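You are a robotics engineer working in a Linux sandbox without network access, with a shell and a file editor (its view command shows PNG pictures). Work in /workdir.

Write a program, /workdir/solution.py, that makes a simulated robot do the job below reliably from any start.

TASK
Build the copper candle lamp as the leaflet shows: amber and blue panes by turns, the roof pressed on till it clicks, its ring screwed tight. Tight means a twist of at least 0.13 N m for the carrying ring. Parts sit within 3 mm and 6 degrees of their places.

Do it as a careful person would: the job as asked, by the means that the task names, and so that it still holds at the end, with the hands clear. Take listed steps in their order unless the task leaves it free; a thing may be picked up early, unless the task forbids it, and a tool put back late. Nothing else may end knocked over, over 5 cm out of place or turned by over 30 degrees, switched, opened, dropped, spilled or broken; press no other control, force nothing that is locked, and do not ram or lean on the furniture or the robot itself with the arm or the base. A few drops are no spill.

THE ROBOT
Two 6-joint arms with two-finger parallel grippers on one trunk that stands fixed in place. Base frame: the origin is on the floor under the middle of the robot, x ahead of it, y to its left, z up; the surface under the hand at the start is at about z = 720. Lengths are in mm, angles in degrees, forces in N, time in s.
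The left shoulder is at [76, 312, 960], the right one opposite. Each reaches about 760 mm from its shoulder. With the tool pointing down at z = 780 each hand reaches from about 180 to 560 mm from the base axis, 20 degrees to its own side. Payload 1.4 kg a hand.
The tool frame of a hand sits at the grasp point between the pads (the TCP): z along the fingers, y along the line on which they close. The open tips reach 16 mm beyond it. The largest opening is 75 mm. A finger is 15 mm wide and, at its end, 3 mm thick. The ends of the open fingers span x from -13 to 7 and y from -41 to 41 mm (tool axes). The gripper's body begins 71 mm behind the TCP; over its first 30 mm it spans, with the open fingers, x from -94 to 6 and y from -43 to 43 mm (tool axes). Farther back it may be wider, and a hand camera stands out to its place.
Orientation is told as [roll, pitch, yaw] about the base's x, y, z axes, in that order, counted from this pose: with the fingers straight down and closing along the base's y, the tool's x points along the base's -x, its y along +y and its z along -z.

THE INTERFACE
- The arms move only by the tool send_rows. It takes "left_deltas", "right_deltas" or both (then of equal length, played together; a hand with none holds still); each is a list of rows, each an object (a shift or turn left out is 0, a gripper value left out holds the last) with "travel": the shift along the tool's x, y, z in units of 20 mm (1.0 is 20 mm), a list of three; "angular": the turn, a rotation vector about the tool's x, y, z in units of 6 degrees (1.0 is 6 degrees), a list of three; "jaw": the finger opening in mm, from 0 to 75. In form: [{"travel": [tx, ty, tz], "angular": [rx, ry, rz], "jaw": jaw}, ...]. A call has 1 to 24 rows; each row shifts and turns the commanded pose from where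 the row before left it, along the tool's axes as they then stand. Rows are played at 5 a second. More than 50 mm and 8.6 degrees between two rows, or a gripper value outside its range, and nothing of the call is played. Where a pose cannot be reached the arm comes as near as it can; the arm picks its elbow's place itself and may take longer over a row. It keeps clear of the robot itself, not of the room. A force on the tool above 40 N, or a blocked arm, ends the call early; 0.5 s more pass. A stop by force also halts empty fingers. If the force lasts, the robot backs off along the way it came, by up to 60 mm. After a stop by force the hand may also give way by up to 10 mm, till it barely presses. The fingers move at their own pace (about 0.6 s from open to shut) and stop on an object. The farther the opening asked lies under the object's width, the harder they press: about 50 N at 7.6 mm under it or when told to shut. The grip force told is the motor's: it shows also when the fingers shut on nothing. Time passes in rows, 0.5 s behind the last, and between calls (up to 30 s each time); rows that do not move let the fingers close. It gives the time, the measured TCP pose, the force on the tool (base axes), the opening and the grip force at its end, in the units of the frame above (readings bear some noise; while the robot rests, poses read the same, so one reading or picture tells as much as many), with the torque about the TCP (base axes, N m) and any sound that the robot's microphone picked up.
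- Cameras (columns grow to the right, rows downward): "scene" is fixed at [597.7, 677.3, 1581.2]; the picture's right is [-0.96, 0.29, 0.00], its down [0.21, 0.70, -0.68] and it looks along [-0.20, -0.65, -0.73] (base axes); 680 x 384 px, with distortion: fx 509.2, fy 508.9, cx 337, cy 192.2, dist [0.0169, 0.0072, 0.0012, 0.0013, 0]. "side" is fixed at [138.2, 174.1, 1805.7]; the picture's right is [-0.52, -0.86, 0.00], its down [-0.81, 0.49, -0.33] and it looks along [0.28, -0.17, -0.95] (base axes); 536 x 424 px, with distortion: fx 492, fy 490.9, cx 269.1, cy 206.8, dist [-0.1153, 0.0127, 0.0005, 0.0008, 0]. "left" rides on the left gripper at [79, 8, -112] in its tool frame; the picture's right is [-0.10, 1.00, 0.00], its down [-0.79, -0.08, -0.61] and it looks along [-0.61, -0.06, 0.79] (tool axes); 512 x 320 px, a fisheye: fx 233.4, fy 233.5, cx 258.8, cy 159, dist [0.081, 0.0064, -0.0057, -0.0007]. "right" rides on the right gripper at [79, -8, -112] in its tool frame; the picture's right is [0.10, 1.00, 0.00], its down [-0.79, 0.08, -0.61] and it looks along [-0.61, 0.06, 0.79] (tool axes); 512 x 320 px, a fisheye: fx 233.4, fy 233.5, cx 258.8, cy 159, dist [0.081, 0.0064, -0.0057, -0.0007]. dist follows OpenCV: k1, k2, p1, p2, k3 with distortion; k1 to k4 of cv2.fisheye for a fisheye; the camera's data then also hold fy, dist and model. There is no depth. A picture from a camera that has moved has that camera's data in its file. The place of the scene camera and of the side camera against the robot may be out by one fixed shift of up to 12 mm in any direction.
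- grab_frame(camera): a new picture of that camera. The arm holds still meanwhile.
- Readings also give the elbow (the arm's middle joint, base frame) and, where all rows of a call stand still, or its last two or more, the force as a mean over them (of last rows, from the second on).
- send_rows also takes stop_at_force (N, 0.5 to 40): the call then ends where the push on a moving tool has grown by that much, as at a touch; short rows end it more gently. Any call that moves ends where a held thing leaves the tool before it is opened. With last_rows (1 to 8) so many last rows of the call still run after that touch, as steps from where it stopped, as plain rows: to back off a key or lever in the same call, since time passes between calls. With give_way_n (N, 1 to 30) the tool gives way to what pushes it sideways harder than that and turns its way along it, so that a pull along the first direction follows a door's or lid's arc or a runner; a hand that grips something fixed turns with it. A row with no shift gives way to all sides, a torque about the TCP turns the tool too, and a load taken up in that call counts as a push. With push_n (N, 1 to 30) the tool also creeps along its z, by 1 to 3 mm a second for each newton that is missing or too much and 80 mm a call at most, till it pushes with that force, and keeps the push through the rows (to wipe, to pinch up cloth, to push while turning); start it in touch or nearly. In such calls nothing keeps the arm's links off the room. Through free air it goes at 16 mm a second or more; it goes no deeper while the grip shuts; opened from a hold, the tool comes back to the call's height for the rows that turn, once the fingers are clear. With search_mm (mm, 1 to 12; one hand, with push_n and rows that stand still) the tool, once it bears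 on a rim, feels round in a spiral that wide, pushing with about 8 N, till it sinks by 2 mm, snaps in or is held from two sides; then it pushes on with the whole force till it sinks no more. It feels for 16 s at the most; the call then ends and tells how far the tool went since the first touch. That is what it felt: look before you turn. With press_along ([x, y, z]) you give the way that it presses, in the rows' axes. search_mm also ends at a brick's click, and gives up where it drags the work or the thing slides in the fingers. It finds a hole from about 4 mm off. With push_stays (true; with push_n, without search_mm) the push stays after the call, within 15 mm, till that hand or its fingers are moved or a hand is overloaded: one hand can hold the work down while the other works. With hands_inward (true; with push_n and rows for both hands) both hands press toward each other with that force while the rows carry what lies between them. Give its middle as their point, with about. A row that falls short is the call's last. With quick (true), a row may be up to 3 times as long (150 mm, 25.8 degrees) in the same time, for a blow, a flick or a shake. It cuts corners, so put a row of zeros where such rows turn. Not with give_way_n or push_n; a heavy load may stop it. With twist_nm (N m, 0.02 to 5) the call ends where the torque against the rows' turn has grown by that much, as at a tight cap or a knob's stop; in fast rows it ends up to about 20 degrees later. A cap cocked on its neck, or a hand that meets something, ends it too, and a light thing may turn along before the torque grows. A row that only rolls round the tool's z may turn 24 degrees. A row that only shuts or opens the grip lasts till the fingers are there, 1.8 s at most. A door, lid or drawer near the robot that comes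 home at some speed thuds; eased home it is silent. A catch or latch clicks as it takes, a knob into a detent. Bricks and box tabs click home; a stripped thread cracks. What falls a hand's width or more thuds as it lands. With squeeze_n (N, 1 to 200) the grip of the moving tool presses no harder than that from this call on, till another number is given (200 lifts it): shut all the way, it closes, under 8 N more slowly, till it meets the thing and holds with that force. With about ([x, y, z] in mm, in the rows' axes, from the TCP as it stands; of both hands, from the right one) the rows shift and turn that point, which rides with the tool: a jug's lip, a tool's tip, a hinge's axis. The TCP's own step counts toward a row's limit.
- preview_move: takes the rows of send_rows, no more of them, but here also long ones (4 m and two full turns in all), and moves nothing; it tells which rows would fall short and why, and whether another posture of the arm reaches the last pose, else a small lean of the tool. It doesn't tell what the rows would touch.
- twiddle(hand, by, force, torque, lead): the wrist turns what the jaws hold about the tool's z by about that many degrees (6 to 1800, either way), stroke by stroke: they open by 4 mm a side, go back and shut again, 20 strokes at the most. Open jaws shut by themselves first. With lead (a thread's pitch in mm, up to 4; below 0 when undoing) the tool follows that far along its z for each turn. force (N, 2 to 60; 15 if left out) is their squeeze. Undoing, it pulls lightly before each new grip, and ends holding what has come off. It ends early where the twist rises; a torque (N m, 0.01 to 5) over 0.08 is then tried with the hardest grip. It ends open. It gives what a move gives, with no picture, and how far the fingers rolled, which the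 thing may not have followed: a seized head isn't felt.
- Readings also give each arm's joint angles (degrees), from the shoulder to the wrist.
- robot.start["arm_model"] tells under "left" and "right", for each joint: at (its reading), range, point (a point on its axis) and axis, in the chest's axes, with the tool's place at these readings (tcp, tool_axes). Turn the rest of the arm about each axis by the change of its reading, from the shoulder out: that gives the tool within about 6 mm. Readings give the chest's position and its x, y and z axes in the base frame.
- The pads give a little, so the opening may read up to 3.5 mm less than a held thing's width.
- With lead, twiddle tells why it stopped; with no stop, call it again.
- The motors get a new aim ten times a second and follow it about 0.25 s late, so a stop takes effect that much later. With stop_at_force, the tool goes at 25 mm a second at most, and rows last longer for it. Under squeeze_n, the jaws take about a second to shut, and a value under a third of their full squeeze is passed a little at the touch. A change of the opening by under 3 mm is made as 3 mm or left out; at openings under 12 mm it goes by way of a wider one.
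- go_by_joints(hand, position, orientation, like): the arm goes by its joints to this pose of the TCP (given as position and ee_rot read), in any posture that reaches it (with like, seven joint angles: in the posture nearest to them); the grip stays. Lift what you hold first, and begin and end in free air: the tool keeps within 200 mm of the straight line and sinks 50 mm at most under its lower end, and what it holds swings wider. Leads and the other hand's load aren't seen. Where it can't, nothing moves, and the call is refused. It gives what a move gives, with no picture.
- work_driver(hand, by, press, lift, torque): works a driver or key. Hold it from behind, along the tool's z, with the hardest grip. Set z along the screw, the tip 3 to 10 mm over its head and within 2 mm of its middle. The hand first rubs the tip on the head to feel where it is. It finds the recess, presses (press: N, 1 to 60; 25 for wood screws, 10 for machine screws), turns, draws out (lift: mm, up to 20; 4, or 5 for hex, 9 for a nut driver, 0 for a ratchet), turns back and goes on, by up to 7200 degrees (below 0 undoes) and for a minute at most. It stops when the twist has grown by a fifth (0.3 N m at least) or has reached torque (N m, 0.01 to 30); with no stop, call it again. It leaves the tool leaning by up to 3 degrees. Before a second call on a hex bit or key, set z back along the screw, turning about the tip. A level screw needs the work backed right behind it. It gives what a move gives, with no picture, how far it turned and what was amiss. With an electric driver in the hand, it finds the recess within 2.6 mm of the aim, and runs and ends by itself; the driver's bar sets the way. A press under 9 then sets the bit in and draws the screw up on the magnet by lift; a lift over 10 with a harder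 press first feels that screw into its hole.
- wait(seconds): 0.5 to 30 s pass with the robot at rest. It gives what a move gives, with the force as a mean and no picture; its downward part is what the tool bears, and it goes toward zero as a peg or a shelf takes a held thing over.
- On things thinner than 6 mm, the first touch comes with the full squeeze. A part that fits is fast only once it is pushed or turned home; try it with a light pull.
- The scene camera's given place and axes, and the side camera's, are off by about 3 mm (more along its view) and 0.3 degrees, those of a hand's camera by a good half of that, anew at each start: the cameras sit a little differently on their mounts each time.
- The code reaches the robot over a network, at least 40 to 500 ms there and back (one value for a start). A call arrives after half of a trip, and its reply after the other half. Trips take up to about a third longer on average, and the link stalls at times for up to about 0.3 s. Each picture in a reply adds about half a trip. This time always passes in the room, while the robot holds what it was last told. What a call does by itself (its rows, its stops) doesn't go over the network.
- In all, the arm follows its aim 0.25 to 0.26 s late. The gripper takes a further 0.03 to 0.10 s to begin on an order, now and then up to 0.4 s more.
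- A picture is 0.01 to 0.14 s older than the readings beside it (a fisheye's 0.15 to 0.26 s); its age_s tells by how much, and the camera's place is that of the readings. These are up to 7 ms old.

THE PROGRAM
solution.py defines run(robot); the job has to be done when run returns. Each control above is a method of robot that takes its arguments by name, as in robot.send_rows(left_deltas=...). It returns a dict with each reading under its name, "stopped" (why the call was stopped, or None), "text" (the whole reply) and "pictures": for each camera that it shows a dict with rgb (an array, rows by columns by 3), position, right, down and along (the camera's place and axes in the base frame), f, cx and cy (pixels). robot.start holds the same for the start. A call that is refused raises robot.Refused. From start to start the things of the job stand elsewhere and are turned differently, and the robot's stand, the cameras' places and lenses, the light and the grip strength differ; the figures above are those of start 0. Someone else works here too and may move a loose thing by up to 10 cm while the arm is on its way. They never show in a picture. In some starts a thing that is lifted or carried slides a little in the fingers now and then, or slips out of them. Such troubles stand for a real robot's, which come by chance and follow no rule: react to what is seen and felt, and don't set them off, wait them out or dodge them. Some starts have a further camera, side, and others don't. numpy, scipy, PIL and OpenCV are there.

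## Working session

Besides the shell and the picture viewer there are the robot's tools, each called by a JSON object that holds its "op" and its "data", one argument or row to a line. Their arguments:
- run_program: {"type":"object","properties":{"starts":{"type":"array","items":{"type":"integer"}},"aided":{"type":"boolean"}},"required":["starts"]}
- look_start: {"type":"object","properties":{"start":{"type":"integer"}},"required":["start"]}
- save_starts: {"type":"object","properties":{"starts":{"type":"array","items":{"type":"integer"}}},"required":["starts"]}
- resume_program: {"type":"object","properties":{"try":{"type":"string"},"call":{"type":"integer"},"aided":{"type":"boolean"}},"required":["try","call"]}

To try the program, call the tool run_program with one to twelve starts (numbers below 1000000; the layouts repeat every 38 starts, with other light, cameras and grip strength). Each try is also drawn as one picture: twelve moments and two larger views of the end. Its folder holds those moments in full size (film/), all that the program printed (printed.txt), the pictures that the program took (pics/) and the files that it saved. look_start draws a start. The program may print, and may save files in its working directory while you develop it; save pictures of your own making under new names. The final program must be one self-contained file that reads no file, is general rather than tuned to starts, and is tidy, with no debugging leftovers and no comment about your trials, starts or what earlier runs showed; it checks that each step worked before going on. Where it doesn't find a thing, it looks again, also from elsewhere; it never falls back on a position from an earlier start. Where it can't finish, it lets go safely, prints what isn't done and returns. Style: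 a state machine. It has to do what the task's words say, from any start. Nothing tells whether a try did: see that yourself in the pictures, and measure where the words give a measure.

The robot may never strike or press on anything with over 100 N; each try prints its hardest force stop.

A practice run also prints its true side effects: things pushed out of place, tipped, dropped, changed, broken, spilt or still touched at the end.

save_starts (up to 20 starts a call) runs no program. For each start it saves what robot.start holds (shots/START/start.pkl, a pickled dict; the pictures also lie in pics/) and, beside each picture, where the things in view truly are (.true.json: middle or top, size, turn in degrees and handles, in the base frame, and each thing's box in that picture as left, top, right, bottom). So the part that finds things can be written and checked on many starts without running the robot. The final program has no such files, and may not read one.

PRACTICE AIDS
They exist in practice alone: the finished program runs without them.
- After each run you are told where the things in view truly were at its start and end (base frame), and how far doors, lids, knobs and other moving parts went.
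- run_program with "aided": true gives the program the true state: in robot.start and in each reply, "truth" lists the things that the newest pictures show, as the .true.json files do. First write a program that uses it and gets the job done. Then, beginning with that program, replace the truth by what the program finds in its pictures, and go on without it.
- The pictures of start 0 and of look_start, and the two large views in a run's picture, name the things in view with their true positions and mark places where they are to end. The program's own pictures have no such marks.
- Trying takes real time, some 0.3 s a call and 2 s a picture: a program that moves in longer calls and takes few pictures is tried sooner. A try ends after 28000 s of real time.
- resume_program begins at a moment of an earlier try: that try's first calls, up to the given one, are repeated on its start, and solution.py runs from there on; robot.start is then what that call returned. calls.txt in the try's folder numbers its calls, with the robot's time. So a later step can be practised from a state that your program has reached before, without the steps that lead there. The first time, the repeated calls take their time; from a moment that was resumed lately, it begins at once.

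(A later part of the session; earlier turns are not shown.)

```bash
cd /workdir && cat src/g_work.py
```

```text
# ---------------------------------------------------------------- handling the parts

TIGHT = 0.25
CLICK = "snap"
WIGGLE = [(0, 0), (0, 2), (-1, 3), (1, 4), (-1.5, 5), (1.5, 6), (0, 6)]


def untwisted(shape, where, like):
    """For a round part, the same pose turned about its own axis to be nearest to another."""
    if shape not in (HOLDER, CANDLE):
        return where
    return where @ turn(z=bearing((inverse(where) @ like)[:3, 0]))


class Worker:
    """Carries the plans out, by sight and feel."""

    def __init__(self, job):
        self.scout, self.planner, self.things, self.sounds = job.scout, job.planner, job.room.things, job.sounds

    @property
    def frame(self):
        return self.things["frame"]

    # -- picking up and letting go

    def check_place(self, arm, name, again=False):
        """Sights a thing that the hand is making for; tells how far that moved its record."""
        thing, before = self.things[name], self.things[name].pose
        self.scout.sight(arm.look(), name, again=again)
        thing.pose = untwisted(thing.shape, thing.pose, before)
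        return gap(before, thing.pose)[0]

    def close_in(self, arm, name, grip, tolerance):
        """Moves the hand, by sight, to a pose given in a thing's frame."""
        thing = self.things[name]
        arm.nudge(thing.pose @ grip @ inverse(arm.pose))
        for _ in range(3):
            if self.check_place(arm, name, again=True) > 12:
                raise Lost(name)
            if np.linalg.norm((inverse(arm.pose) @ thing.pose @ grip)[:3, 3] * [0.7, 1, 0.6]) < tolerance:
                return
            arm.nudge(thing.pose @ grip @ inverse(arm.pose))

    def grasp(self, arm, name, grip):
        thing = self.things[name]
        handling = handling_of(thing)
        arm.other.park()
        arm.jaws(handling.gape)
        if thing.askew:
            self.scout.look_over(arm, name)
        arm.travel(thing.pose @ grip @ STANDOFF)
        self.check_place(arm, name, again=thing.askew)
        self.close_in(arm, name, grip @ shift(z=-22), 3)
        self.close_in(arm, name, grip, 1.8)
        if handling.dip:
            arm.glide(arm.aim @ shift(z=handling.dip), speed=20, rest=1)
        if not arm.close_on(handling):
            raise Lost(name)

    def pick(self, arm, name, grip):
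        self.grasp(arm, name, grip)
        thing = self.things.pop(name)
        arm.hold(name, thing.pose)
        arm.glide(shift(z=handling_of(thing).lift) @ arm.aim, rest=1)
        self.scout.sight_held(arm.look(), arm, JUST_GRIPPED)

    def hand_over(self, giver, meeting, grip):
        taker, handling = giver.other, HANDLING[giver.held.shape]
        taker.jaws(handling.gape)
        giver.travel(meeting)
        taker.travel(giver.held.pose @ grip @ STANDOFF)
        for back in (22, 0, 0):
            self.scout.sight_held(taker.look(), giver, FROM_OTHER_HAND)
            taker.nudge(giver.held.pose @ grip @ shift(z=-back) @ inverse(taker.pose))
        if not taker.close_on(handling):
            raise Trouble(f"the {taker.side} hand did not get hold of the {giver.held_name}")
        where = giver.held.pose
        taker.hold(giver.held_name, where if where[:3, 2] @ taker.pose[:3, 2] < 0 else where @ PANE_FLIP)
        giver.release(14)
        giver.glide(giver.aim @ STANDOFF, rest=1)
        self.scout.sight_held(giver.look(), taker, FROM_OTHER_HAND)

    def let_go(self, arm, place, parent=None):
        """Opens the fingers, draws the hand back and records the part at a place."""
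        self.things[arm.held_name] = Thing(arm.held.shape, place, parent)
        arm.release()
        arm.glide(shift(z=30) @ arm.aim, rest=1)

    def set_down(self, arm, where):
        arm.travel(shift(z=30) @ where @ inverse(arm.held.place))
        arm.nudge(shift(z=-2) @ where @ inverse(arm.held.pose))
        self.let_go(arm, where)

    def put_aside(self, arm):
        """Sets the held part down on a free spot of the table, the way it is nearest to resting, or a pane in the rack."""
        name, rack = arm.held_name, self.things["rack"]
        slots = [slot @ turn(z=yaw) for slot in self.scout.free_slots(name) for yaw in (0, 180)] if name in RACK_SLOTS else []
        where = self.planner.free_place(arm, settled(arm.held.shape, arm.held.pose), [rack.pose @ slot for slot in slots])
        if where is None:
            raise Trouble(f"there is no place for the {name}")
        self.set_down(arm, where)
        return name

    def inspect(self, arm):
        """Looks at the held part anew, with the bare table behind it."""
        lowest = apply(arm.held.pose, arm.held.shape.hull)[:, 2].min()
        where = self.planner.free_place(arm, shift(z=TABLE + 60 - lowest) @ arm.held.pose)
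        if where is not None:
            arm.travel(where @ inverse(arm.held.place))
            self.scout.sight_held(arm.look(), arm, JUST_GRIPPED)

    def slide_frame(self, arm, grip, spot):
        self.grasp(arm, "frame", grip)
        handling, hand = HANDLING[FRAME], inverse(self.frame.pose) @ arm.aim
        way = [shift(z=handling.lift) @ between(self.frame.pose, spot, share) for share in np.linspace(0, 1, 5)] + [spot]
        stopped = arm.glide(*[where @ hand for where in way], speed=50, spin=15, rest=1)
        self.frame.pose = arm.aim @ inverse(hand)
        arm.release(20)
        arm.glide(shift(z=30) @ arm.aim, rest=1)
        if stopped:
            raise Lost("frame")
        self.scout.sight(arm.look(), "frame")

    def back_off(self, arm):
        """Lifts a hand, and what it holds, clear of the work."""
        arm.resume()
        height = 40
        if not arm.held:
            arm.release(12)
        elif np.linalg.norm((arm.held.centre - self.frame.centre)[:2]) < 100:
            lowest = apply(arm.held.pose, arm.held.shape.hull)[:, 2].min()
            height = max(TABLE + self.frame.shape.height + 25 - lowest, 10)
        heights = [z for z in np.linspace(0, height, 9)[1:] if arm.margin(shift(z=z) @ arm.pose) > 0]
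        if heights and not arm.parked:
            arm.glide(shift(z=heights[-1]) @ arm.aim, rest=1)

    # -- putting in

    def watch(self, arm, part=True, frame=True, again=True):
        """Sights the held part and the frame in one picture; the roof hides the frame from its own hand."""
        observed = arm.held.shape is ROOF
        view = (arm.other if observed else arm).look()
        if part and self.scout.sight_held(view, arm, FROM_OTHER_HAND if observed else UNMOVED).match < 0.2:
            raise Trouble(f"the {arm.held_name} does not show as it was held")
        if frame:
            self.scout.sight(view, "frame", again=again)

    def offset(self, arm, place):
        return (inverse(self.frame.pose) @ arm.held.pose)[:3, 3] - place[:3, 3]

    def align(self, arm, place, tolerance, **watched):
        """Brings the held part to a place in the lamp, by sight; only the first move may go down."""
        for attempt in range(6):
            goal = untwisted(arm.held.shape, self.frame.pose @ place, arm.held.pose)
            too_high = max(arm.held.pose[2, 3] - goal[2, 3], 0) if attempt else 0
            arm.nudge(shift(z=too_high) @ goal @ inverse(arm.held.pose))
            self.watch(arm, **watched)
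            if np.linalg.norm(self.offset(arm, place)[:2]) < tolerance:
                return

    @staticmethod
    def post_observer(arm, target, leans):
        """Sets the other hand where its camera sees a point from the side."""
        observer, across = arm.other, arm.pose[:3, 1]

        def merit(tool):
            sight = target - apply(tool, observer.eye)
            square = abs(unit(sight) @ across) + unit(sight)[2] - abs(unit(sight) @ tool[:3, 1]) / 3
            return square - np.linalg.norm(sight) / 300 + min(observer.margin(tool), 20) / 100

        spots = [tool for distance in (220, 260, 310, 370) for tool in observer.viewpoints(target, distance, leans, (-0.5, -0.25, 0, 0.25, 0.5))]
        observer.travel(*sorted(spots, key=merit, reverse=True)[:12:2])

    def carry(self, arm, seats):
        """Takes the held part to above the best of its seats; returns that seat."""
        handling, grip = HANDLING[arm.held.shape], inverse(arm.held.place)
        rate = self.planner.rate_place(arm, arm.held_name)
        seat = max(seats, key=lambda seat: rate(grip, seat))
        if rate(grip, seat) <= 0:
            raise Awkward(f"the {arm.held_name} can't be put in as it is held")
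        arm.other.park()
        arm.travel(shift(z=handling.hover) @ self.frame.pose @ seat @ grip)
        return seat

    def fit_inside(self, arm, seat):
        """Lowers the holder or the candle between the posts and feels it into its seat, if need be nearer or farther."""
        handling = HANDLING[arm.held.shape]
        self.watch(arm, part=False, again=False)
        self.align(arm, shift(z=handling.hover) @ seat, 3, part=False)
        to_camera = unit((inverse(self.frame.pose) @ arm.pose)[:3, 0] * [1, 1, 0])
        for nearer in (0, 2.2, -2, 0):
            for height, tolerance in ((22, 2.5), (6, 1.2)):
                self.align(arm, shift(*nearer * to_camera + (handling.entry + height) * UP) @ seat, tolerance, part=False)
            arm.press(5, search_mm=3)
            self.watch(arm, part=False)
            if np.all(np.abs(self.offset(arm, seat)) < [8, 8, handling.entry / 2]):
                return self.let_go(arm, seat, self.frame)
        raise Trouble(f"the {arm.held_name} does not go into its seat")

    def probe_grooves(self, arm, seat, way):
        """Moves a pane by (aside, depth) steps, counted from the posts' tops; tells whether it has followed them in."""
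        entry, across = HANDLING[arm.held.shape].entry, arm.held.pose[:3, 1]
        height = self.offset(arm, seat)[2] - entry
        arm.glide(*[shift(*(aside * across - (height + depth) * UP)) @ arm.aim for aside, depth in way], speed=15, rest=2)
        self.watch(arm)
        beside, _, height = inverse(seat)[:3, :3] @ self.offset(arm, seat)
        return abs(beside) < 3 and entry - height > 0.75 * way[-1][1] - 2

    def fit_pane(self, arm, seat):
        """Finds the grooves with the pane's lower corners, lowers it as far as the fingers allow and lets it slide home."""
        name, handling = arm.held_name, HANDLING[arm.held.shape]
        self.watch(arm, again=False)
        for beside in (0, 0, 1.2, -1.2, 0, 0):
            self.align(arm, shift(z=handling.entry + 5) @ seat @ shift(x=beside), 1.0)
            start = arm.aim
            if all(self.probe_grooves(arm, seat, way) for way in (WIGGLE, [(0, 15)])):
                break
            arm.glide(start, shift(z=18) @ start, speed=30, rest=1)
            self.watch(arm)
        else:
            raise Trouble(f"the {name} does not find its grooves")
        for height in (60, handling.drop):
            arm.nudge(self.frame.pose @ shift(z=height) @ seat @ inverse(arm.held.pose))
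            if self.offset(arm, seat)[2] > height + 10:
                raise Trouble(f"the {name} does not run down its grooves")
        self.let_go(arm, seat, self.frame)
        if not self.scout.shows_seated(arm.look(), self.things[name]):
            raise Lost(name)

    def fit_roof(self, arm, seat):
        """Lowers the roof until its skirt goes over the posts."""
        handling = HANDLING[ROOF]
        self.post_observer(arm, apply(self.frame.pose, seat[:3, 3]), (35, 45, 55))
        self.watch(arm, again=False)
        for _ in range(4):
            self.align(arm, shift(z=handling.entry + 14) @ seat, 2)
            self.align(arm, shift(z=handling.entry + 4) @ seat, 1.2, frame=False)
            arm.press(5, search_mm=4)
            self.watch(arm, frame=False)
            if self.offset(arm, seat)[2] < 5:
                break
        else:
            raise Trouble("the roof does not go over the posts")
        self.let_go(arm, seat, self.frame)
        self.frame.shape = ROOFED_FRAME
        del self.things["roof"]

    def press_roof(self, arm, grip):
        """Presses on the knob, harder and harder, until the roof clicks; else takes the roof off again."""
        self.grasp(arm, "frame", grip)
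        start = arm.aim
        for _ in range(20):
            force = np.array(arm.reading("force"))
            if CLICK in self.sounds or force[2] > 34:
                break
            arm.glide(shift(*0.5 * force[:2], -2.5) @ arm.aim, rest=2)
        arm.glide(start, speed=30, rest=1)
        if CLICK not in self.sounds:
            self.frame.shape = FRAME
            arm.hold("roof", self.frame.pose @ shift(z=ROOF_SEAT))
            raise Trouble("the roof does not click")
        arm.release(20)
        arm.glide(shift(z=40) @ arm.aim, rest=1)
        self.scout.sight(arm.look(), "frame")

    # -- the ring

    def measure_ring(self, arm):
        """Takes the held ring's place over the stud from the side, and the lamp's from the hand's own camera."""
        view = arm.other.look()
        self.scout.sight_held(view, arm, FROM_OTHER_HAND)
        self.scout.sight(view, "frame")
        seen = inverse(self.frame.pose) @ arm.held.pose
        self.scout.sight(arm.look(), "frame")
        place = inverse(arm.pose) @ self.frame.pose @ seen
        lean = np.degrees(np.arctan2(place[0, 2], place[2, 2]))
        arm.held.place = shift(place[0, 3], 0, place[2, 3]) @ turn(y=lean) @ turn(z=0 if place[1, 1] > 0 else 180)

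    def fit_ring(self, arm, seat):
        """Sets the ring on the stud and gives it its first turn."""
        handling = HANDLING[RING]
        self.post_observer(arm, apply(self.frame.pose, seat[:3, 3]), (15, 25, 35, 45))
        self.measure_ring(arm)
        for feel in ({}, {"search_mm": 3}, {"search_mm": 4}):
            self.align(arm, shift(z=handling.entry + 10) @ seat, 2)
            self.measure_ring(arm)
            self.align(arm, shift(z=handling.entry + 3) @ seat, 1.0)
            arm.press(4, rows=8, **feel)
            place = self.scout.ring_on_stud(arm.look(), arm.held.pose)
            if place is not None and place[2, 3] < THREAD_START + 1.5:
                break
        else:
            raise Trouble("the ring does not go on the stud")
        arm.other.park()
        self.things["ring"] = Thing(RING, place, self.frame)
        arm.held = arm.held_name = None
        self.turn_ring(arm, handling, FIRST_STROKE)

    def check_ring(self, arm, turned=0):
        if not self.scout.sight_ring(arm.look(), turned):
            raise Lost("ring")

    def grip_ring(self, arm, handling, grip):
        ring = self.things["ring"]
        arm.other.park()
        arm.jaws(handling.gape)
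        arm.travel(shift(z=handling.lift) @ ring.pose @ grip)
        for _ in range(2):
            self.check_ring(arm)
            if gap(ring.pose @ grip, arm.pose)[1] > 20:
                raise Trouble("the ring is not turned as it was")
            arm.nudge(ring.pose @ grip @ inverse(arm.pose))
        if not arm.close_on(handling):
            raise Trouble("the fingers did not close on the ring")

    def turn_ring(self, arm, handling, angle):
        """Gives the ring a stroke; tells whether it is snug, as it resists, and tight, as it takes the whole lamp along."""
        ring, yaw = self.things["ring"], bearing(self.frame.pose[:3, 0])
        gone = arm.twist(ring.pose[:3, 3], angle, 5, twist_nm=0.2)
        snug = bool(arm.job.reply["stopped"])
        if gone < angle - 10 and handling is not RING_BY_RIM:
            gone += arm.twist(ring.pose[:3, 3], min(25, angle - gone), 2.5)
        torque = arm.reading("ft_torque")[2]
        ring.place = ring.place @ turn(z=-gone)
        arm.jaws(handling.gape)
        arm.glide(shift(z=handling.lift) @ arm.aim, rest=1)
        self.check_ring(arm, min(gone, 44))
        taken_along = 8 < (yaw - bearing(self.frame.pose[:3, 0])) % 60 < 52
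        return snug, handling is not RING_BY_RIM and torque > TIGHT and taken_along and ring.place[2, 3] < THREAD_START - 1
```

```bash
cd /workdir && cat src/h_job.py src/e_scout.py
```

```text
# ---------------------------------------------------------------- the job

ORDER = ("holder", "candle", *RACK_SLOTS, "roof", "ring")
MOST_SETBACKS, MOST_MOVES, MOST_STROKES = 6, 3, 40


class Job:
    """The state machine: each state is a method that returns the next one."""

    def __init__(self, robot):
        self.robot, self.reply, self.sounds = robot, robot.start, set()
        self.calibration, self.room = Calibration(robot.start), Room()
        self.things = self.room.things
        self.arms = {side: Arm(self, side) for side in SHOULDER}
        self.scout, self.planner = Scout(self), Planner(self)
        self.worker = Worker(self)
        self.left, self.plan, self.trouble = list(ORDER), Plan(), None
        self.surveyed = self.snug = self.tight = False
        self.setbacks = self.moves = self.strokes = 0

    def run(self):
        state = self.survey
        while state:
            try:
                state = state()
            except (Trouble, self.robot.Refused) as trouble:
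                print("Setback:", trouble)
                self.trouble = trouble
                self.setbacks += 1
                for arm in self.arms.values():
                    arm.mishaps += [] if arm.parked else [arm.aim]
                state = self.report if state == self.withdraw else self.recover if self.setbacks <= MOST_SETBACKS else self.withdraw

    @property
    def holding(self):
        return next((arm for arm in self.arms.values() if arm.held), None)

    def survey(self):
        self.scout.survey()
        self.surveyed = True
        return self.choose

    def choose(self):
        """Plans the next part, and first makes things handier if that is needed."""
        if not self.left:
            return self.screw
        if self.left[0] == "roof" and self.things["frame"].shape is ROOFED_FRAME:
            return self.press_roof
        self.plan = self.planner.part(self.left)
        if self.plan.rating < HANDY and self.moves < MOST_MOVES:
            plan = self.planner.sliding(self.left)
            plan = best_of([plan, self.planner.moving(self.left)]) if plan.rating < HANDY / 2 else plan
            if plan.rating > 1.5 * self.plan.rating + 0.02:
                self.plan = plan
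                return self.slide_frame if plan.name == "frame" else self.move_part
        if self.plan.arm is None:
            raise Trouble(f"no hand can put the {self.left[0]} in")
        return self.pick

    def slide_frame(self):
        self.worker.slide_frame(self.plan.arm, self.plan.grip, self.plan.spot)
        self.moves += 1
        return self.choose

    def move_part(self):
        self.worker.pick(self.plan.arm, self.plan.name, self.plan.grip)
        self.worker.set_down(self.plan.arm, self.plan.spot)
        self.moves += 1
        return self.choose

    def pick(self):
        self.worker.pick(self.plan.arm, self.plan.name, self.plan.grip)
        return self.hand_over if self.plan.meeting else self.put_in

    def hand_over(self):
        self.worker.hand_over(self.plan.arm, *self.plan.meeting)
        return self.put_in

    def put_in(self):
        arm, worker = self.holding, self.worker
        fit = {HOLDER: worker.fit_inside, CANDLE: worker.fit_inside, ROOF: worker.fit_roof, RING: worker.fit_ring}
        self.sounds.clear()
        fit.get(arm.held.shape, worker.fit_pane)(arm, worker.carry(arm, self.plan.seats))
        return self.press_roof if self.left[0] == "roof" else self.next_part

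    def press_roof(self):
        self.plan = self.planner.pressing()
        self.worker.press_roof(self.plan.arm, self.plan.grip)
        return self.next_part

    def next_part(self):
        self.left.remove(self.plan.name)
        self.note_progress()
        return self.choose

    def note_progress(self):
        self.setbacks = self.moves = 0
        for arm in self.arms.values():
            arm.mishaps.clear()

    def screw(self):
        self.strokes += 1
        if self.strokes > MOST_STROKES:
            return self.withdraw
        arm, handling, grip, angle = self.planner.stroke(self.snug)
        self.worker.grip_ring(arm, handling, grip)
        self.snug, self.tight = self.worker.turn_ring(arm, handling, angle)
        self.note_progress()
        return self.withdraw if self.tight else self.screw

    def recover(self):
        """Gets the hands clear, finds again what has gone astray, and takes the work up where it stands."""
        self.reply = self.robot.wait(seconds=1)
        for arm in self.arms.values():
            arm.check_hold()
        for arm in self.arms.values():
            self.worker.back_off(arm)
        if not self.surveyed:
            return self.survey
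        if isinstance(self.trouble, Lost):
            self.room.missing.add(self.trouble.name)
        for name in sorted(self.room.missing):
            self.scout.search(name)
            self.room.missing.remove(name)
        mounted = {name for name, thing in self.things.items() if thing.parent is self.things["frame"]}
        if self.left and self.plan.name in mounted & set(self.left):
            return self.next_part
        self.left = self.left or ([] if "ring" in mounted else ["ring"])
        arm = self.holding
        if arm and (isinstance(self.trouble, Awkward) or self.plan.seats is None):
            self.scout.search(self.worker.put_aside(arm))
        elif arm:
            self.worker.inspect(arm)
            return self.hand_over if self.plan.meeting and arm is self.plan.arm else self.put_in
        return self.choose

    def withdraw(self):
        """Lets go safely and takes the hands clear."""
        for arm in self.arms.values():
            self.worker.back_off(arm)
            if arm.held:
                self.worker.put_aside(arm)
            arm.park()
        return self.report

    def report(self):
        undone = [f"the {name} is not put in" for name in self.left] + ([] if self.tight else ["the ring is not screwed tight"])
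        print("Not done: " + "; ".join(undone) if undone else "The lamp is built.")


def run(robot):
    Job(robot).run()
# ---------------------------------------------------------------- finding the things

SURVEY_POSES = ((250, 200, -15, 0), (330, 140, 15, 15), (340, 170, -40, 15), (280, 30, -70, 5), (370, 40, -10, 20))
TABLE_CORNERS = np.array([(190.0, -490.0), (730.0, 420.0)])
JUST_GRIPPED = (0.5, 0.5, 0.5, 1.5, 2, 1.5)
FROM_OTHER_HAND = (1.5, 1.5, 1.5, 4, 4, 4)
UNMOVED = (0.05,) * 6
SLIPPED = (0.6, 3, 0.6, 0.8, 0.3, 1)
IN_RACK = (1, 1.5, 3, 4, 4, 1.2)
ASKEW = (1.5, 1.5, 1.5, 3, 3, 3)
ON_STUD = (0.3, 0.3, 6, 1, 1, 2)
SURE = 0.3


class Scout:
    """Finds the things on the table and keeps the room's record of them up to date."""

    def __init__(self, job):
        self.job, self.calibration, self.room, self.things = job, job.calibration, job.room, job.room.things
        self.detours = itertools.cycle(((0, 0, 0), (35, 30, 15), (-15, -35, -20)))

    def others(self, name):
        return [thing for other, thing in self.things.items() if other != name]

    def survey_views(self):
        """Views of the whole table, from other places each time."""
        views, detour = [], (*next(self.detours), 0)
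        for arm in self.job.arms.values():
            arm.other.park()
            sign, free_space = np.sign(SHOULDER[arm.side][1]), arm.gauge(load=arm.held)
            for x, y, yaw, lean in np.add(SURVEY_POSES, detour):
                tool = tool_pose((x, y * sign, 1000), yaw * sign, lean)
                if arm.margin(tool) > 0 and free_space(arm.joints_for(tool)).min() > 10:
                    arm.travel(tool)
                    views.append(arm.look())
        return views

    def close_view(self, target, earlier, arms, distance=220):
        """A view of a point, as unlike the earlier ones as can be; None if no arm gets one."""
        def novelty(choice):
            arm, tool = choice
            return min([gap(tool, view.tool)[1] for view in earlier if view.side == arm.side],
                       default=90 - gap(tool, arm.pose)[1] / 2) - gap(tool, arm.pose)[0] / 50

        for asides, far in itertools.product(((0,), (-0.5, 0.5)), (distance, distance + 60, distance + 130)):
            choices = [(arm, tool) for arm in arms for tool in arm.viewpoints(target, far, asides=asides)]
            if choices:
                choices.sort(key=novelty, reverse=True)
                arm = choices[0][0]
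                arm.other.park()
                arm.travel(*[tool for each, tool in choices if each is arm][:4])
                return arm.look()
        return None

    @staticmethod
    def whole_frame(view, near, span):
        """The frame's pose from one view alone, if nearly all of it shows."""
        guesses = propose(colour_field([view], copper), FRAME, FRAME.rests, near[:2] - span, near[:2] + span, 6, 3)
        sightings = [Sighting(view, FRAME, guess, FREE, (10, 7, 5, 3, 2, 2)) for _, guess in guesses]
        sightings = [each for each in sightings if each.match > 0.6 and each.shown > 0.55 and tilt(each.pose) < 12]
        return max(sightings, key=lambda each: each.match * each.shown, default=None)

    def learn_from(self, view):
        sighting = self.whole_frame(view, self.calibration.frame()[:3, 3], 130)
        if sighting and gap(sighting.pose, self.calibration.frame())[0] > 25 and view.side in self.calibration.known:
            self.calibration.loosen_frame(50, sighting.pose)
        return bool(sighting) and self.calibration.learn(view, sighting)

    def calibrate(self, views):
        """Calibrates both arms on the frame; returns the further views taken for that."""
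        first = [self.whole_frame(view, np.array([450.0, 0.0]), 250) for view in views]
        best = max(filter(None, first), key=lambda each: each.match * each.shown, default=None)
        if not best:
            raise Trouble("the frame is nowhere to be seen")
        self.calibration.loosen_frame(50, best.pose)
        for view in sorted(views, key=lambda view: view is not best.view):
            self.learn_from(view)
        close = []
        for arm in reversed(self.job.arms.values()):
            arm.other.park()
            for _ in range(5):
                view = self.close_view(apply(self.calibration.frame(), FRAME.centre), close, [arm], 270)
                if view:
                    close.append(view)
                    self.learn_from(view)
        if len(self.calibration.known) < 2:
            raise Trouble("an arm could not be calibrated")
        self.room.add("frame", Thing(FRAME, self.calibration.frame()))
        return close

    def guesses(self, name, shape, field, corners, others):
        """Scores, poses and spreads that are worth trying for a thing."""
        distances = solids_gauge([(thing.pose, thing.shape.solids) for thing in others])
        clear = -100 if name == "rack" else min(np.ptp(shape.hull, axis=0)[:2]) / 2 - 4
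        found = [(*each, ON_TABLE) for rest in shape.rests
                 for each in propose(field, shape, [rest], *corners, 4, 4, lambda spots: distances(spots + 5 * UP) > clear)]
        if name in RACK_SLOTS:
            found += [(1.0, self.things["rack"].pose @ slot, IN_RACK) for slot in self.free_slots(name)]
            found += [(*propose_askew(field, shape, *corners), ASKEW)]
        return found

    def candidates(self, views, name, shape, corners):
        """Scores and sightings of a thing's likely poses, the best first."""
        others = [thing for thing in self.others(name) if thing.parent is not self.things.get(name, False)]
        hiding = [thing for thing in others if name != "rack" and not (name in RACK_SLOTS and thing.shape is RACK)]
        views, found = [view.without(hiding) for view in views], []
        field = colour_field(views, shape.colour, self.room.front if name in RACK_SLOTS else 0)
        for score, guess, spread in self.guesses(name, shape, field, corners, others):
            nearest = sorted(views, key=lambda view: gap(view.camera, guess)[0])
            sightings = (Sighting(view, shape, guess, spread) for view in nearest)
            sightings = list(itertools.islice((each for each in sightings if each.shown > 0.4), 4))
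            if sightings:
                best = max(sightings, key=lambda each: each.match * each.shown)
                found.append((score * np.mean([each.match for each in sightings]), best))
        return sorted(found, key=lambda each: -each[0])

    def find(self, name, views, corners):
        """Finds a thing in the views, adding close ones while in doubt; returns its pose or None."""
        shape = self.things[name].shape if name in self.things else SHAPES[name]
        if name == "rack":
            shape = filled_rack_shape([slot for pane, slot in RACK_SLOTS.items()
                                       if "blue" in pane and (pane not in self.things or self.in_rack(pane))])
        close = []
        for _ in range(4):
            found = self.candidates(views + close, name, shape, corners)
            score, best = found[0] if found else (0, None)
            target = apply(best.pose, shape.centre) if best else np.r_[corners.mean(0), TABLE]
            rivals = [other for other, each in found if np.linalg.norm(apply(each.pose, shape.centre) - target) > 8
                      or abs(each.pose[:3, 2] @ best.pose[:3, 2]) < 0.9]
            if score > SURE and best.match > 0.5 and max(rivals, default=0) < 0.8 * score:
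                return best.pose
            close += filter(None, [self.close_view(target, close, self.job.arms.values())])
        return best.pose if best and best.match > 0.5 else None

    def in_rack(self, name):
        return self.things[name].parent is self.things["rack"]

    def free_slots(self, name):
        """The rack's slots in which no other pane stands."""
        taken = [thing.place for thing in self.others(name) if thing.parent is self.things["rack"]]
        return [slot for slot in RACK_SLOTS.values() if all(gap(slot, place)[0] > 20 for place in taken)]

    def table_front(self, views):
        """Where the grey table top begins."""
        xs = np.arange(150.0, 480.0, 3.0)
        floor = lattice(xs, np.arange(-220, 300, 8), (TABLE,)).reshape(len(xs), -1, 3)
        greys = seen = 0
        for view in views:
            view = view.without(self.things.values())
            pixels = view.pixels(apply(inverse(view.camera), floor))
            shown = sample(view.unhidden, pixels, cv2.BORDER_CONSTANT)
            greys = greys + (shown * (hue_saturation_value(sample(view.image, pixels))[1] < 0.2)).sum(1)
            seen = seen + shown.sum(1)
        rise = np.convolve(greys / (seen + 1), np.r_[np.ones(5), -np.ones(5)], "valid")
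        nearest = min(thing.centre[0] for thing in self.things.values())
        return min(xs[5 + rise.argmax()], nearest) if rise.max() > 1.2 else nearest

    def survey(self):
        views = self.survey_views()
        views += self.calibrate(views)
        for name in ("roof", "rack", "holder", "ring", "candle"):
            where = self.find(name, views, TABLE_CORNERS)
            if where is None:
                raise Trouble(f"the {name} is nowhere to be seen")
            self.room.add(name, Thing(SHAPES[name], where))
            if name == "rack":
                self.things.update({pane: Thing(SHAPES[pane], slot, self.things[name]) for pane, slot in RACK_SLOTS.items()})
        self.room.front, self.room.top = self.table_front(views), TABLE

    def search(self, name):
        """Looks for a thing round its last place, then on the whole table."""
        thing = self.things[name]
        if thing.parent is self.things["frame"] and self.mounted(name):
            return
        if self.in_rack(name):
            before = thing.pose
            self.search("rack")
            if gap(before, thing.pose)[0] > 8:
                return
        where = self.find(name, list(self.views_round(name, self.job.arms.values(), 280)), thing.centre[:2] + [[-130], [130]])
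        if where is None:
            where = self.find(name, self.survey_views(), TABLE_CORNERS)
        if where is None:
            raise Trouble(f"the {name} is nowhere to be seen")
        if name == "frame":
            where = where @ turn(z=60 * round((bearing(thing.pose[:3, 0]) - bearing(where[:3, 0])) / 60))
        thing.place, thing.parent = where, None
        for slot in self.free_slots(name) if name in RACK_SLOTS else ():
            if gap(self.things["rack"].pose @ slot, where)[0] < 6 and tilt(where) < 10:
                thing.place, thing.parent = slot, self.things["rack"]

    def views_round(self, name, arms, distance, count=3):
        """Takes close views of a thing from several sides, one by one."""
        views = []
        while len(views) < count and (view := self.close_view(self.things[name].centre, views, arms, distance)):
            views.append(view)
            yield view

    def mounted(self, name):
        """Looks whether the ring or a pane sits on the lamp after all."""
        return any(self.sight_ring(view) if name == "ring" else self.sight(view, "frame") and self.shows_seated(view, self.things[name])
                   for view in self.views_round(name, self.job.arms.values(), 200))

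    def look_over(self, arm, name):
        """Has an arm's own camera sight a thing that may be hidden from it as the hand closes in."""
        for view in self.views_round(name, [arm], 200, 4):
            if self.sight(view, name, again=True).shown > 0.6:
                return

    def hiding(self, view, name):
        """The things that may stand between the camera and a thing, or share its colour."""
        thing, eye = self.things[name], view.camera[:3, 3]
        depth = np.linalg.norm(thing.centre - eye)
        found = [other for other in self.others(name) if other is not thing.parent and not (thing.askew and other.shape is RACK)
                 and (np.linalg.norm(other.centre - eye) < depth or other.shape.colour is thing.shape.colour)]
        return found + [arm.held for arm in self.job.arms.values() if arm.held]

    def sight(self, view, name, turned=0, again=False):
        """Brings the record of a thing up to date from a view; it may have been turned clockwise.

        A thing that is looked at again keeps its record if too little of it shows.
        """
        thing, view = self.things[name], view.without(self.hiding(view, name))
        spread = IN_RACK if thing.parent else ASKEW if thing.askew else ON_TABLE
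        guess = settled(thing.shape, thing.pose) if spread is ON_TABLE else thing.pose
        sighting = max((Sighting(view, thing.shape, guess @ turn(z=-yaw), spread, (9, 6, 4, 3, 2, 2))
                        for yaw in np.arange(0, turned + 1, 11)), key=lambda each: each.match)
        if sighting.match > 0.45 and sighting.support > 14:
            thing.pose = sighting.pose
        elif not (again and (sighting.match > 0.2 or sighting.shown < 0.2)):
            raise Lost(name)
        return sighting

    @staticmethod
    def shows_seated(view, pane):
        """Whether a pane's top edge shows where it stands once the pane is home."""
        points = lattice((0,), np.linspace(-18, 18, 19), PANE_HEIGHT + np.arange(-4.5, 7.6, 0.5))
        pixels = view.pixels(apply(inverse(view.camera) @ pane.pose, points)).reshape(19, -1, 2)
        tint = pane.shape.edge_colour(np.log(sample(view.image, pixels) + 0.05) / 3) * 1.8
        return np.median(tint[:, :-6] - tint[:, 6:], axis=0).max() > 0.15

    def sight_ring(self, view, turned=0):
        """Brings the record of the ring on its stud up to date; tells whether it is there."""
        place = self.ring_on_stud(view, self.things["ring"].pose, turned)
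        if place is not None:
            self.things["ring"].place = place
        return place is not None

    def ring_on_stud(self, view, guess, turned=0):
        """Sights the lamp; returns the ring's place on it, or None if it isn't there."""
        lamp = self.sight(view, "frame", turned).pose
        guess = inverse(lamp) @ guess
        for yaws in ((0,), range(0, 180, 15)):
            guesses = [lamp @ shift(z=guess[2, 3]) @ turn(z=bearing(guess[:3, 0]) + yaw) for yaw in yaws]
            best = max((Sighting(view, RING, each, ON_STUD, (5, 4, 3, 2, 2)) for each in guesses), key=lambda each: each.support)
            if best.match > 0.5:
                place = inverse(lamp) @ best.pose
                return shift(z=place[2, 3]) @ turn(z=bearing(place[:3, 0]))
        return None

    def sight_held(self, view, arm, spread=UNMOVED):
        """Brings the record of how a part sits in the hand up to date; it may have slid or swung between the pads."""
        held, pads = arm.held, arm.pose @ shift(*PAD)
        view = view.without([thing for thing in self.things.values() if thing.shape.colour is held.shape.colour is copper])
        sighting = kept = Sighting(view, held.shape, held.pose, spread, (4, 3, 2, 2), pads)
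        if kept.match < 0.85:
            guesses = [shift(z=-down) @ turn_about(pads[:3, 3], swing * pads[:3, 1]) @ held.pose
                       for down in (-5, 0, 3, 6) for swing in range(-14, 15, 7)]
            slid = max((Sighting(view, held.shape, guess, np.maximum(spread, SLIPPED), (8, 5, 3, 2, 2), pads) for guess in guesses),
                       key=lambda each: each.support)
            sighting = slid if slid.match > max(kept.match + 0.15, 0.55) else kept
        if sighting is not kept or spread is not UNMOVED:
            held.pose = sighting.pose
        return sighting
```

```bash
cd /workdir && cat src/f_plan.py; cat dev_full.py dev_resume.py fn.sh lg.sh; cat resume.txt
```

```text
# ---------------------------------------------------------------- planning

STANDOFF = shift(z=-55)
ALL_ROUND = range(0, 360, 15)
SLOTS = [turn(z=30 + 60 * k) @ shift(SLOT_APOTHEM, 0, PANE_SEAT) for k in range(6)]
MEETINGS = np.random.default_rng(0).uniform((300, -200, 830, 0, 0, -120), (480, 200, 1000, 110, 75, 120), (1500, 6))
FIRST_STROKE = 90
HANDY = 0.2


class Handling:
    """How a part is held and where it goes.

    grips are tool poses in the part's frame, seats its poses in the lamp's frame.
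    lift takes it clear of where it stood; hover is the height over its seat at which it clears the posts,
    entry the height at which it begins to go in, and drop the height at which it is let go.
    dip is how much farther the fingers feel their way before they shut.
    """

    def __init__(self, grips, width, squeeze, seats=(), lift=30, hover=30, entry=0.0, drop=0.0, dip=0.0):
        self.grips, self.width, self.squeeze, self.seats = grips, width, squeeze, seats
        self.lift, self.hover, self.entry, self.drop, self.dip = lift, hover, entry, drop, dip
        self.gape = min(width + 20, 66)


def grips_at(point, yaws, leans):
    """Tool poses, in a part's own frame, that bring the pads to either side of a point."""
    return [tool_pose(point, yaw, lean) @ shift(*-PAD) for yaw in yaws for lean in leans]


def grips_across(height, beside, asides, leans):
    """Grips from the side on a part's axis, for when it lies on the table."""
    return [shift(z=height) @ turn(z=aside) @ turn(x=-90) @ grip
            for aside in asides for grip in grips_at((0, 0, beside), (90, -90), leans)]


def grips_over_face(heights, leans):
    """Grips that bring the fingertips to a pane's two edges, just clear of either face."""
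    return [shift(z=height) @ turn(z=face) @ turn(y=90) @ tool_pose((0, 0, 3 + abs(lean) / 8), yaw, lean) @ shift(*-TIP)
            for height, face, yaw, lean in itertools.product(heights, (0, 180), (0, 180), leans)]


def seats_at(height, step):
    return [shift(z=height) @ turn(z=yaw) for yaw in range(0, 360, step)]


POST_GRIPS = [turn(z=60 * k) @ grip for k in range(6) for grip in grips_at((POST_RADIUS, 0, 106), (0, 180), (0, 12, 24, 36))]
HANDLING = {
    FRAME: Handling(POST_GRIPS, 18, 60, lift=5),
    HOLDER: Handling(grips_at((0, 0, 41), ALL_ROUND, (-36, -20, 0, 18, 24, 30, 36, 46)), 30, 35, seats_at(HOLDER_SEAT, 5),
                     hover=122, entry=FLOOR_HEIGHT - HOLDER_SEAT),
    CANDLE: Handling(grips_at((0, 0, 44), ALL_ROUND, (-36, -20, 0, 10, 18, 26, 34, 46)), 22, 15, seats_at(CANDLE_SEAT, 5),
                     hover=94, entry=HOLDER_SEAT + HOLDER_HEIGHT - CANDLE_SEAT),
    ROOF: Handling(grips_at((0, 0, 74), range(0, 360, 10), (0, 15, 25, 35, 45)), 28, 60, seats_at(ROOF_SEAT, 60),
                   entry=POST_TOP - ROOF_SEAT),
    ROOFED_FRAME: Handling(grips_at((0, 0, ROOF_SEAT + 75), range(0, 360, 10), (10, 17, 24)), 28, 60, lift=40),
    RING: Handling(grips_at((0, 0, EYE_CENTRE + 4), (0, 180), (10, 20, 30, 40)), 2 * EYE_WIRE, 40, seats_at(RING_SEAT, 10),
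                   lift=42, entry=ROOF_SEAT + STUD_TOP - RING_SEAT),
    **{shape: Handling(grips_at((0, 0, PANE_HEIGHT - 8), (0, 180), (0, 8, 16, 24, 32)), PANE_WIDTH, 18,
                       lift=100, hover=114, entry=POST_TOP - PANE_SEAT, drop=26) for shape in PANE.values()},
}
LYING = {
    HOLDER: Handling(grips_across(3, 0, (-16, 0, 16), range(-36, 37, 12)), 38, 35),
    CANDLE: Handling(grips_across(12, 3, (-16, 0, 16), range(-36, 37, 12)), 22, 15),
    RING: Handling(grips_across(1.5, 3, (-16, 0, 16), range(-48, 61, 12)), 22, 40),
    **{shape: Handling(grips_over_face((19, 34, 49, 64, 79), range(-30, 46, 15)), PANE_WIDTH, 18, lift=45, dip=9)
       for shape in PANE.values()},
}
RING_BY_RIM = Handling(grips_at((0, 0, EYE_CENTRE), (90, 270), (10, 20, 30, 40)), 2 * (EYE_RADIUS + EYE_WIRE) - 1, 40, lift=46)

Plan = collections.namedtuple("Plan", "rating name arm grip seats meeting spot", defaults=(0,) + (None,) * 6)


def best_of(plans):
    return max([Plan(), *plans], key=lambda plan: plan.rating)


def handling_of(thing):
    return (LYING if thing.lying else HANDLING)[thing.shape]


def comfort(arm, tools, free_space):
    """How well an arm passes through some poses, from 0 to 1; below zero if it can't."""
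    joints = [arm.joints_for(tool) for tool in tools]
    margin = min(joint_margin(each) for each in joints) - 1
    if margin < 0:
        return margin
    room = np.min([free_space(each) for each in joints]) - 1
    if room < 0:
        return room
    untried = 1 - 0.8 * max(map(arm.shuns, tools))
    return untried * np.sqrt(min(margin, 25) / 25 * min(room, 12) / 12) * np.cos(np.radians(joints[0][5]) / 3)


class Planner:
    """Chooses arms, grips and places."""

    def __init__(self, job):
        self.arms, self.room, self.things = list(job.arms.values()), job.room, job.room.things

    def rate_pick(self, arm, name):
        """A function that rates a grip on a thing where it stands."""
        thing = self.things[name]
        handling = handling_of(thing)
        free_space, when_shut = (arm.gauge(opening, ignore=(name,), alone=True) for opening in (handling.gape, handling.width - 4))

        def rate(grip):
            tool = thing.pose @ grip
            rating = comfort(arm, [tool, tool @ STANDOFF, shift(z=handling.lift) @ tool], free_space)
            return rating if rating > 0 and when_shut(arm.joints_for(tool)).min() > 0 else 0
        return rate

    def rate_place(self, arm, name):
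        """A function that rates a grip and a seat for putting a part in."""
        frame, shape = self.things["frame"].pose, SHAPES[name]
        handling = HANDLING[shape]
        free_space, known = arm.gauge(handling.width + 8, ignore=(name,), alone=True), {}

        def rate(grip, seat):
            hand = seat @ grip
            key = tuple(np.round(hand, 2).ravel())
            if key not in known:
                moves = [shift(z=z) for z in np.linspace(handling.drop, handling.hover, 4)]
                if shape is RING:
                    moves += [turn(z=-share * FIRST_STROKE) for share in (0.5, 1)]
                between_posts = shape in (HOLDER, CANDLE) and abs(wrap(bearing(hand[:3, 1]), 60)) > 8
                known[key] = 0 if between_posts else max(comfort(arm, [frame @ move @ hand for move in moves], free_space), 0)
            return known[key]
        return rate

    def picks(self, name):
        """All the ways of picking a thing up."""
        grips = handling_of(self.things[name]).grips
        plans = [Plan(rating, name, arm, grip) for arm in self.arms
                 for grip, rating in zip(grips, map(self.rate_pick(arm, name), grips))]
        return [plan for plan in plans if plan.rating > 0]

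    def fitting(self, name, seats):
        """The best way of taking a part to one of its seats."""
        rates = {arm: self.rate_place(arm, name) for arm in self.arms}

        def placing(arm, grip):
            return max(rates[arm](grip, seat) for seat in seats)

        if not self.things[name].lying:
            return best_of(plan._replace(rating=plan.rating * placing(plan.arm, plan.grip), seats=seats) for plan in self.picks(name))
        ends = (STANDING, PANE_FLIP) if name in RACK_SLOTS else (STANDING,)
        takes = {arm: [Plan(placing(arm, grip), name, arm, end @ grip) for grip in HANDLING[SHAPES[name]].grips for end in ends]
                 for arm in self.arms}
        plans = [plan._replace(rating=plan.rating * best_of(takes[plan.arm.other]).rating) for plan in self.picks(name)]
        for plan in sorted(plans, key=lambda plan: -plan.rating):
            meeting = self.meeting(plan, takes[plan.arm.other])
            if meeting:
                return plan._replace(seats=seats, meeting=meeting)
        return Plan()

    def meeting(self, pick, takes):
        """The giver's pose and the taker's grip for passing a part from hand to hand; None if there are none."""
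        giver, taker = pick.arm, pick.arm.other
        gapes = LYING[SHAPES[pick.name]].gape, HANDLING[SHAPES[pick.name]].gape
        hand = hand_spheres(pick.grip, gapes[0])
        takes = [take for take in takes if take.rating > 0 and spheres_apart(hand, hand_spheres(take.grip, gapes[1])) > 4]
        inward, choices = -np.sign(SHOULDER[giver.side][1]), []
        for *at, yaw, lean, roll in MEETINGS if takes else ():
            tool = tool_pose(at, inward * yaw, lean) @ turn(z=roll)
            margin = min(giver.margin(tool, tool @ STANDOFF), 25)
            for take in takes if margin > 8 else ():
                other = tool @ inverse(pick.grip) @ take.grip
                score = take.rating * min(margin, taker.margin(other, other @ STANDOFF) - 3) * (1300 - at[2])
                choices.append((score, tool, other, take.grip))
        distances = self.room.gauge()
        for score, tool, other, grip in sorted(choices, key=lambda choice: -choice[0]):
            both = giver.spheres(giver.joints_for(tool), gapes[0]), taker.spheres(taker.joints_for(other), gapes[1])
            if score > 0 and spheres_apart(*both) > 3 and all((distances(centres) - radii).min() > 35 for centres, radii in both):
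                return tool, grip
        return None

    def pane(self, left):
        """The plan for the handiest pane of the colour that is due, rated by the hardest of all that are left."""
        filled = {round((bearing(self.things[name].place[:3, 3]) - 30) / 60) % 6: name for name in RACK_SLOTS if name not in left}
        orders = [list(zip(left, order)) for order in itertools.permutations(set(range(6)) - set(filled))
                  if len({(k + ("blue" in name)) % 2 for k, name in [*zip(order, left), *filled.items()]}) == 1]
        plans = {(name, k): self.fitting(name, [SLOTS[k], SLOTS[k] @ turn(z=180)]) for name, k in set().union(*orders)}
        best = max(([plans[pair] for pair in order] for order in orders), key=lambda scheme: sorted(plan.rating for plan in scheme))
        due = best_of(plan for plan in best if SHAPES.get(plan.name) is SHAPES[left[0]])
        return due._replace(rating=min(plan.rating for plan in best))

    def part(self, left):
        """The plan for the first of the parts that are left."""
        if left[0] not in RACK_SLOTS:
            return self.fitting(left[0], HANDLING[SHAPES[left[0]]].seats)
        plan = self.pane([name for name in left if name in RACK_SLOTS])
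        if self.can_slide(left) and plan.rating > 0:
            rating = min(plan.rating, self.outlook("roof"), self.outlook("ring"), 2 * HANDY)
            return plan._replace(rating=rating * 0.4 ** self.drawbacks())
        return plan

    @staticmethod
    def can_slide(left):
        """The frame is slid by a post, which the fingers can't get round once panes are in."""
        return set(RACK_SLOTS) <= set(left)

    def outlook(self, name):
        """How well the handier arm could put a part in, wherever that part now stands."""
        handling = HANDLING[SHAPES[name]]
        return max(rate(grip, seat) for rate in (self.rate_place(arm, name) for arm in self.arms)
                   for grip in handling.grips for seat in handling.seats)

    def drawbacks(self):
        """Counts one if the lamp would stand too far off for either hand to turn its ring, and one if it would block that ring."""
        frame = self.things["frame"]
        far = max(np.linalg.norm((frame.centre - shoulder)[:2]) for shoulder in SHOULDER.values()) > 535
        frame.shape = ROOFED_FRAME
        blocked = best_of(self.picks("ring")).rating < HANDY
        frame.shape = FRAME
        return int(far) + int(blocked)

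    def pressing(self):
        """The plan for pressing on the roof's knob: the wrist gives the least where the hand leans the least."""
        plan = best_of(pick._replace(rating=pick.rating * pick.grip[2, 2] ** 16) for pick in self.picks("frame"))
        if plan.arm is None:
            raise Trouble("no hand can press the roof on")
        return plan._replace(name="roof", seats=HANDLING[ROOF].seats)

    def stroke(self, snug):
        """The arm, handling, grip and angle for the next turn of the ring; a snug one would slip in a grip on its rim."""
        ring, strokes = self.things["ring"].pose, []
        for arm, handling in itertools.product(self.arms, [HANDLING[RING]] + [RING_BY_RIM] * (not snug)):
            free_space = arm.gauge(handling.gape, ignore=("ring",), alone=True)
            for grip in handling.grips:
                rating, way = 1, gap(arm.pose, ring @ grip)[0]
                for angle in range(0, 181, 15):
                    tool = ring @ turn(z=-angle) @ grip
                    rating = min(rating, comfort(arm, [tool, shift(z=handling.lift) @ tool], free_space))
                    if rating > 0 and angle >= 30:
                        strokes.append((angle * rating / (200 + way), arm, handling, grip, angle))
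        if not strokes:
            raise Trouble("no hand can turn the ring")
        return max(strokes, key=lambda stroke: stroke[0])[1:]

    # -- handier places

    def free_spots(self, shape, ignore=()):
        """Points of the table near the robot that have room for a shape, in mixed order but the cramped ones last."""
        spots = lattice(np.arange(max(self.room.front + 40, 280), 560, 20), np.arange(self.room.right + 110, 320, 20), (TABLE,))
        spots = np.random.default_rng(0).permutation(spots)
        room = self.room.gauge(ignore=("table", *ignore))(spots + 10 * UP).min(0) - np.ptp(shape.hull, axis=0)[:2].max() / 2
        return spots[room > 15][np.argsort(-np.minimum(room[room > 15], 45), kind="stable")]

    def free_place(self, arm, like, further=()):
        """A pose over a free spot, as high and as tilted as another, to which an arm can bring its part; None if there is none."""
        shape, grip, free_space = arm.held.shape, inverse(arm.held.place), arm.gauge(arm.reading("opening") + 10)
        places = [shift(*spot[:2]) @ turn(z=yaw) @ shift(*-apply(like, shape.centre)[:2]) @ like
                  for spot in self.free_spots(shape) for yaw in (0, 45, -45)]
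        return next((where for where in [*places, *further]
                     if comfort(arm, [where @ grip, shift(z=30) @ where @ grip], free_space) > 0.05), None)

    def moving(self, left):
        """A way of setting the next part down where it is handier."""
        if left[0] in RACK_SLOTS:
            return Plan()
        thing, picks = self.things[left[0]], self.picks(left[0])
        here, middle, best = thing.pose, thing.centre, Plan()
        for spot, yaw in zip(self.free_spots(thing.shape, left[:1])[:25], itertools.cycle((0, 40, -40, 80, -80))):
            thing.pose = shift(*spot[:2]) @ turn(z=yaw) @ shift(*-middle[:2]) @ here
            rates = {arm: self.rate_pick(arm, left[0]) for arm in self.arms}
            plan = best_of(pick._replace(rating=pick.rating * rates[pick.arm](pick.grip), spot=thing.pose) for pick in picks)
            if plan.rating > best.rating:
                best = best_of([best, plan._replace(rating=plan.rating * self.part(left).rating)])
            if best.rating > HANDY:
                break
        thing.pose = here
        return best

    def frame_spots(self):
        """Free places that the frame can be slid to, the handiest first."""
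        frame = self.things["frame"]
        here = frame.pose[:3, 3] * [1, 1, 0] + TABLE * UP
        others = {name: thing for name, thing in self.things.items() if frame not in (thing, thing.parent)}
        distances = solids_gauge([(thing.pose, thing.shape.solids) for thing in others.values()])
        spots = lattice(np.arange(max(self.room.front + 72, 290), 560, 8), np.arange(-200, 280, 8), (TABLE,))
        room = distances(np.linspace(here, spots, 15).reshape(-1, 3) + 10 * UP).reshape(15, -1)
        free = (room[-1] > 92) & (room.min(0) > min(86, room[0, 0] - 1))
        far = {side: np.linalg.norm((spots - shoulder)[:, :2], axis=1) for side, shoulder in SHOULDER.items()}
        cost = np.maximum(far["left"] - 400, 0) + np.maximum(far["right"] - 510, 0) + 0.1 * np.linalg.norm(spots - here, axis=1)
        for name in others.keys() & {"holder", "candle", "ring"}:
            cost += np.maximum(150 - np.linalg.norm(spots - others[name].centre, axis=1), 0)
        yaw = bearing(frame.pose[:3, 0])
        return [shift(*spot) @ turn(z=yaw + wrap(bearing(spot - SHOULDER["left"]) + 30 - yaw, 60))
                for spot in spots[free][np.argsort(cost[free])][:40:4]]

    def sliding(self, left):
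        """A way of sliding the frame to a handier place, rated by the plan for the next part from there."""
        frame, picks = self.things["frame"], self.picks("frame") if self.can_slide(left) else []
        inside = [name for name, thing in self.things.items() if frame in (thing, thing.parent)]
        free_space = {arm: arm.gauge(HANDLING[FRAME].gape, ignore=inside, alone=True) for arm in self.arms}
        here, best, blocked = frame.pose, Plan(), not self.picks(left[0])
        for spot in self.frame_spots():
            way = [between(here, spot, share) for share in (0.3, 0.6, 1)] + [shift(z=30) @ spot]
            plan = best_of(pick._replace(rating=pick.rating * comfort(pick.arm, [each @ pick.grip for each in way], free_space[pick.arm]))
                           for pick in picks)
            if plan.rating > 0:
                frame.pose = spot
                rating = self.part(left).rating or 0.04 * bool(blocked and self.picks(left[0]))
                best = best_of([best, plan._replace(rating=rating, spot=spot)])
                frame.pose = here
                if best.rating > HANDY:
                    break
        return best


import sys; sys.path.insert(0,'/workdir')
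from proxy import *
def run(robot): guarded(robot,lambda p: Job(p).run())
import sys; sys.path.insert(0,'/workdir')
from proxy import *
def main(p):
    path,*stop=open('/workdir/resume.txt').read().split()
    job,name=restore('/workdir/runs/'+path)
    job.__dict__.setdefault('snug',False); job.scout.room=job.room
    first=getattr(job,name)
    job.survey=lambda: (job.__dict__.pop('survey'), first())[1]
    if stop:
        n=len(job.left)-int(stop[0]); g=Job.choose
        Job.choose=lambda j: j.withdraw if len(j.left)<=n else g(j)
    job.run()
def run(robot): guarded(robot,main)
r(){ awk -F'[][]' -v a=$2 -v b=$3 '$2>=a && $2<=b' /workdir/runs/$1/log.txt | grep -E "${4:-.}" | cut -c1-${5:-200}; }
#!/bin/bash
# lg.sh [pattern] : logs of the newest run
cd /workdir/runs; n=$(ls | sort | tail -1 | cut -d_ -f1); for d in ${n}_*; do echo "== $d"; grep -E "${1:-.}" $d/log.txt | cut -c1-${2:-230}; done
038_start64/snap_recover211.pkl 1
```

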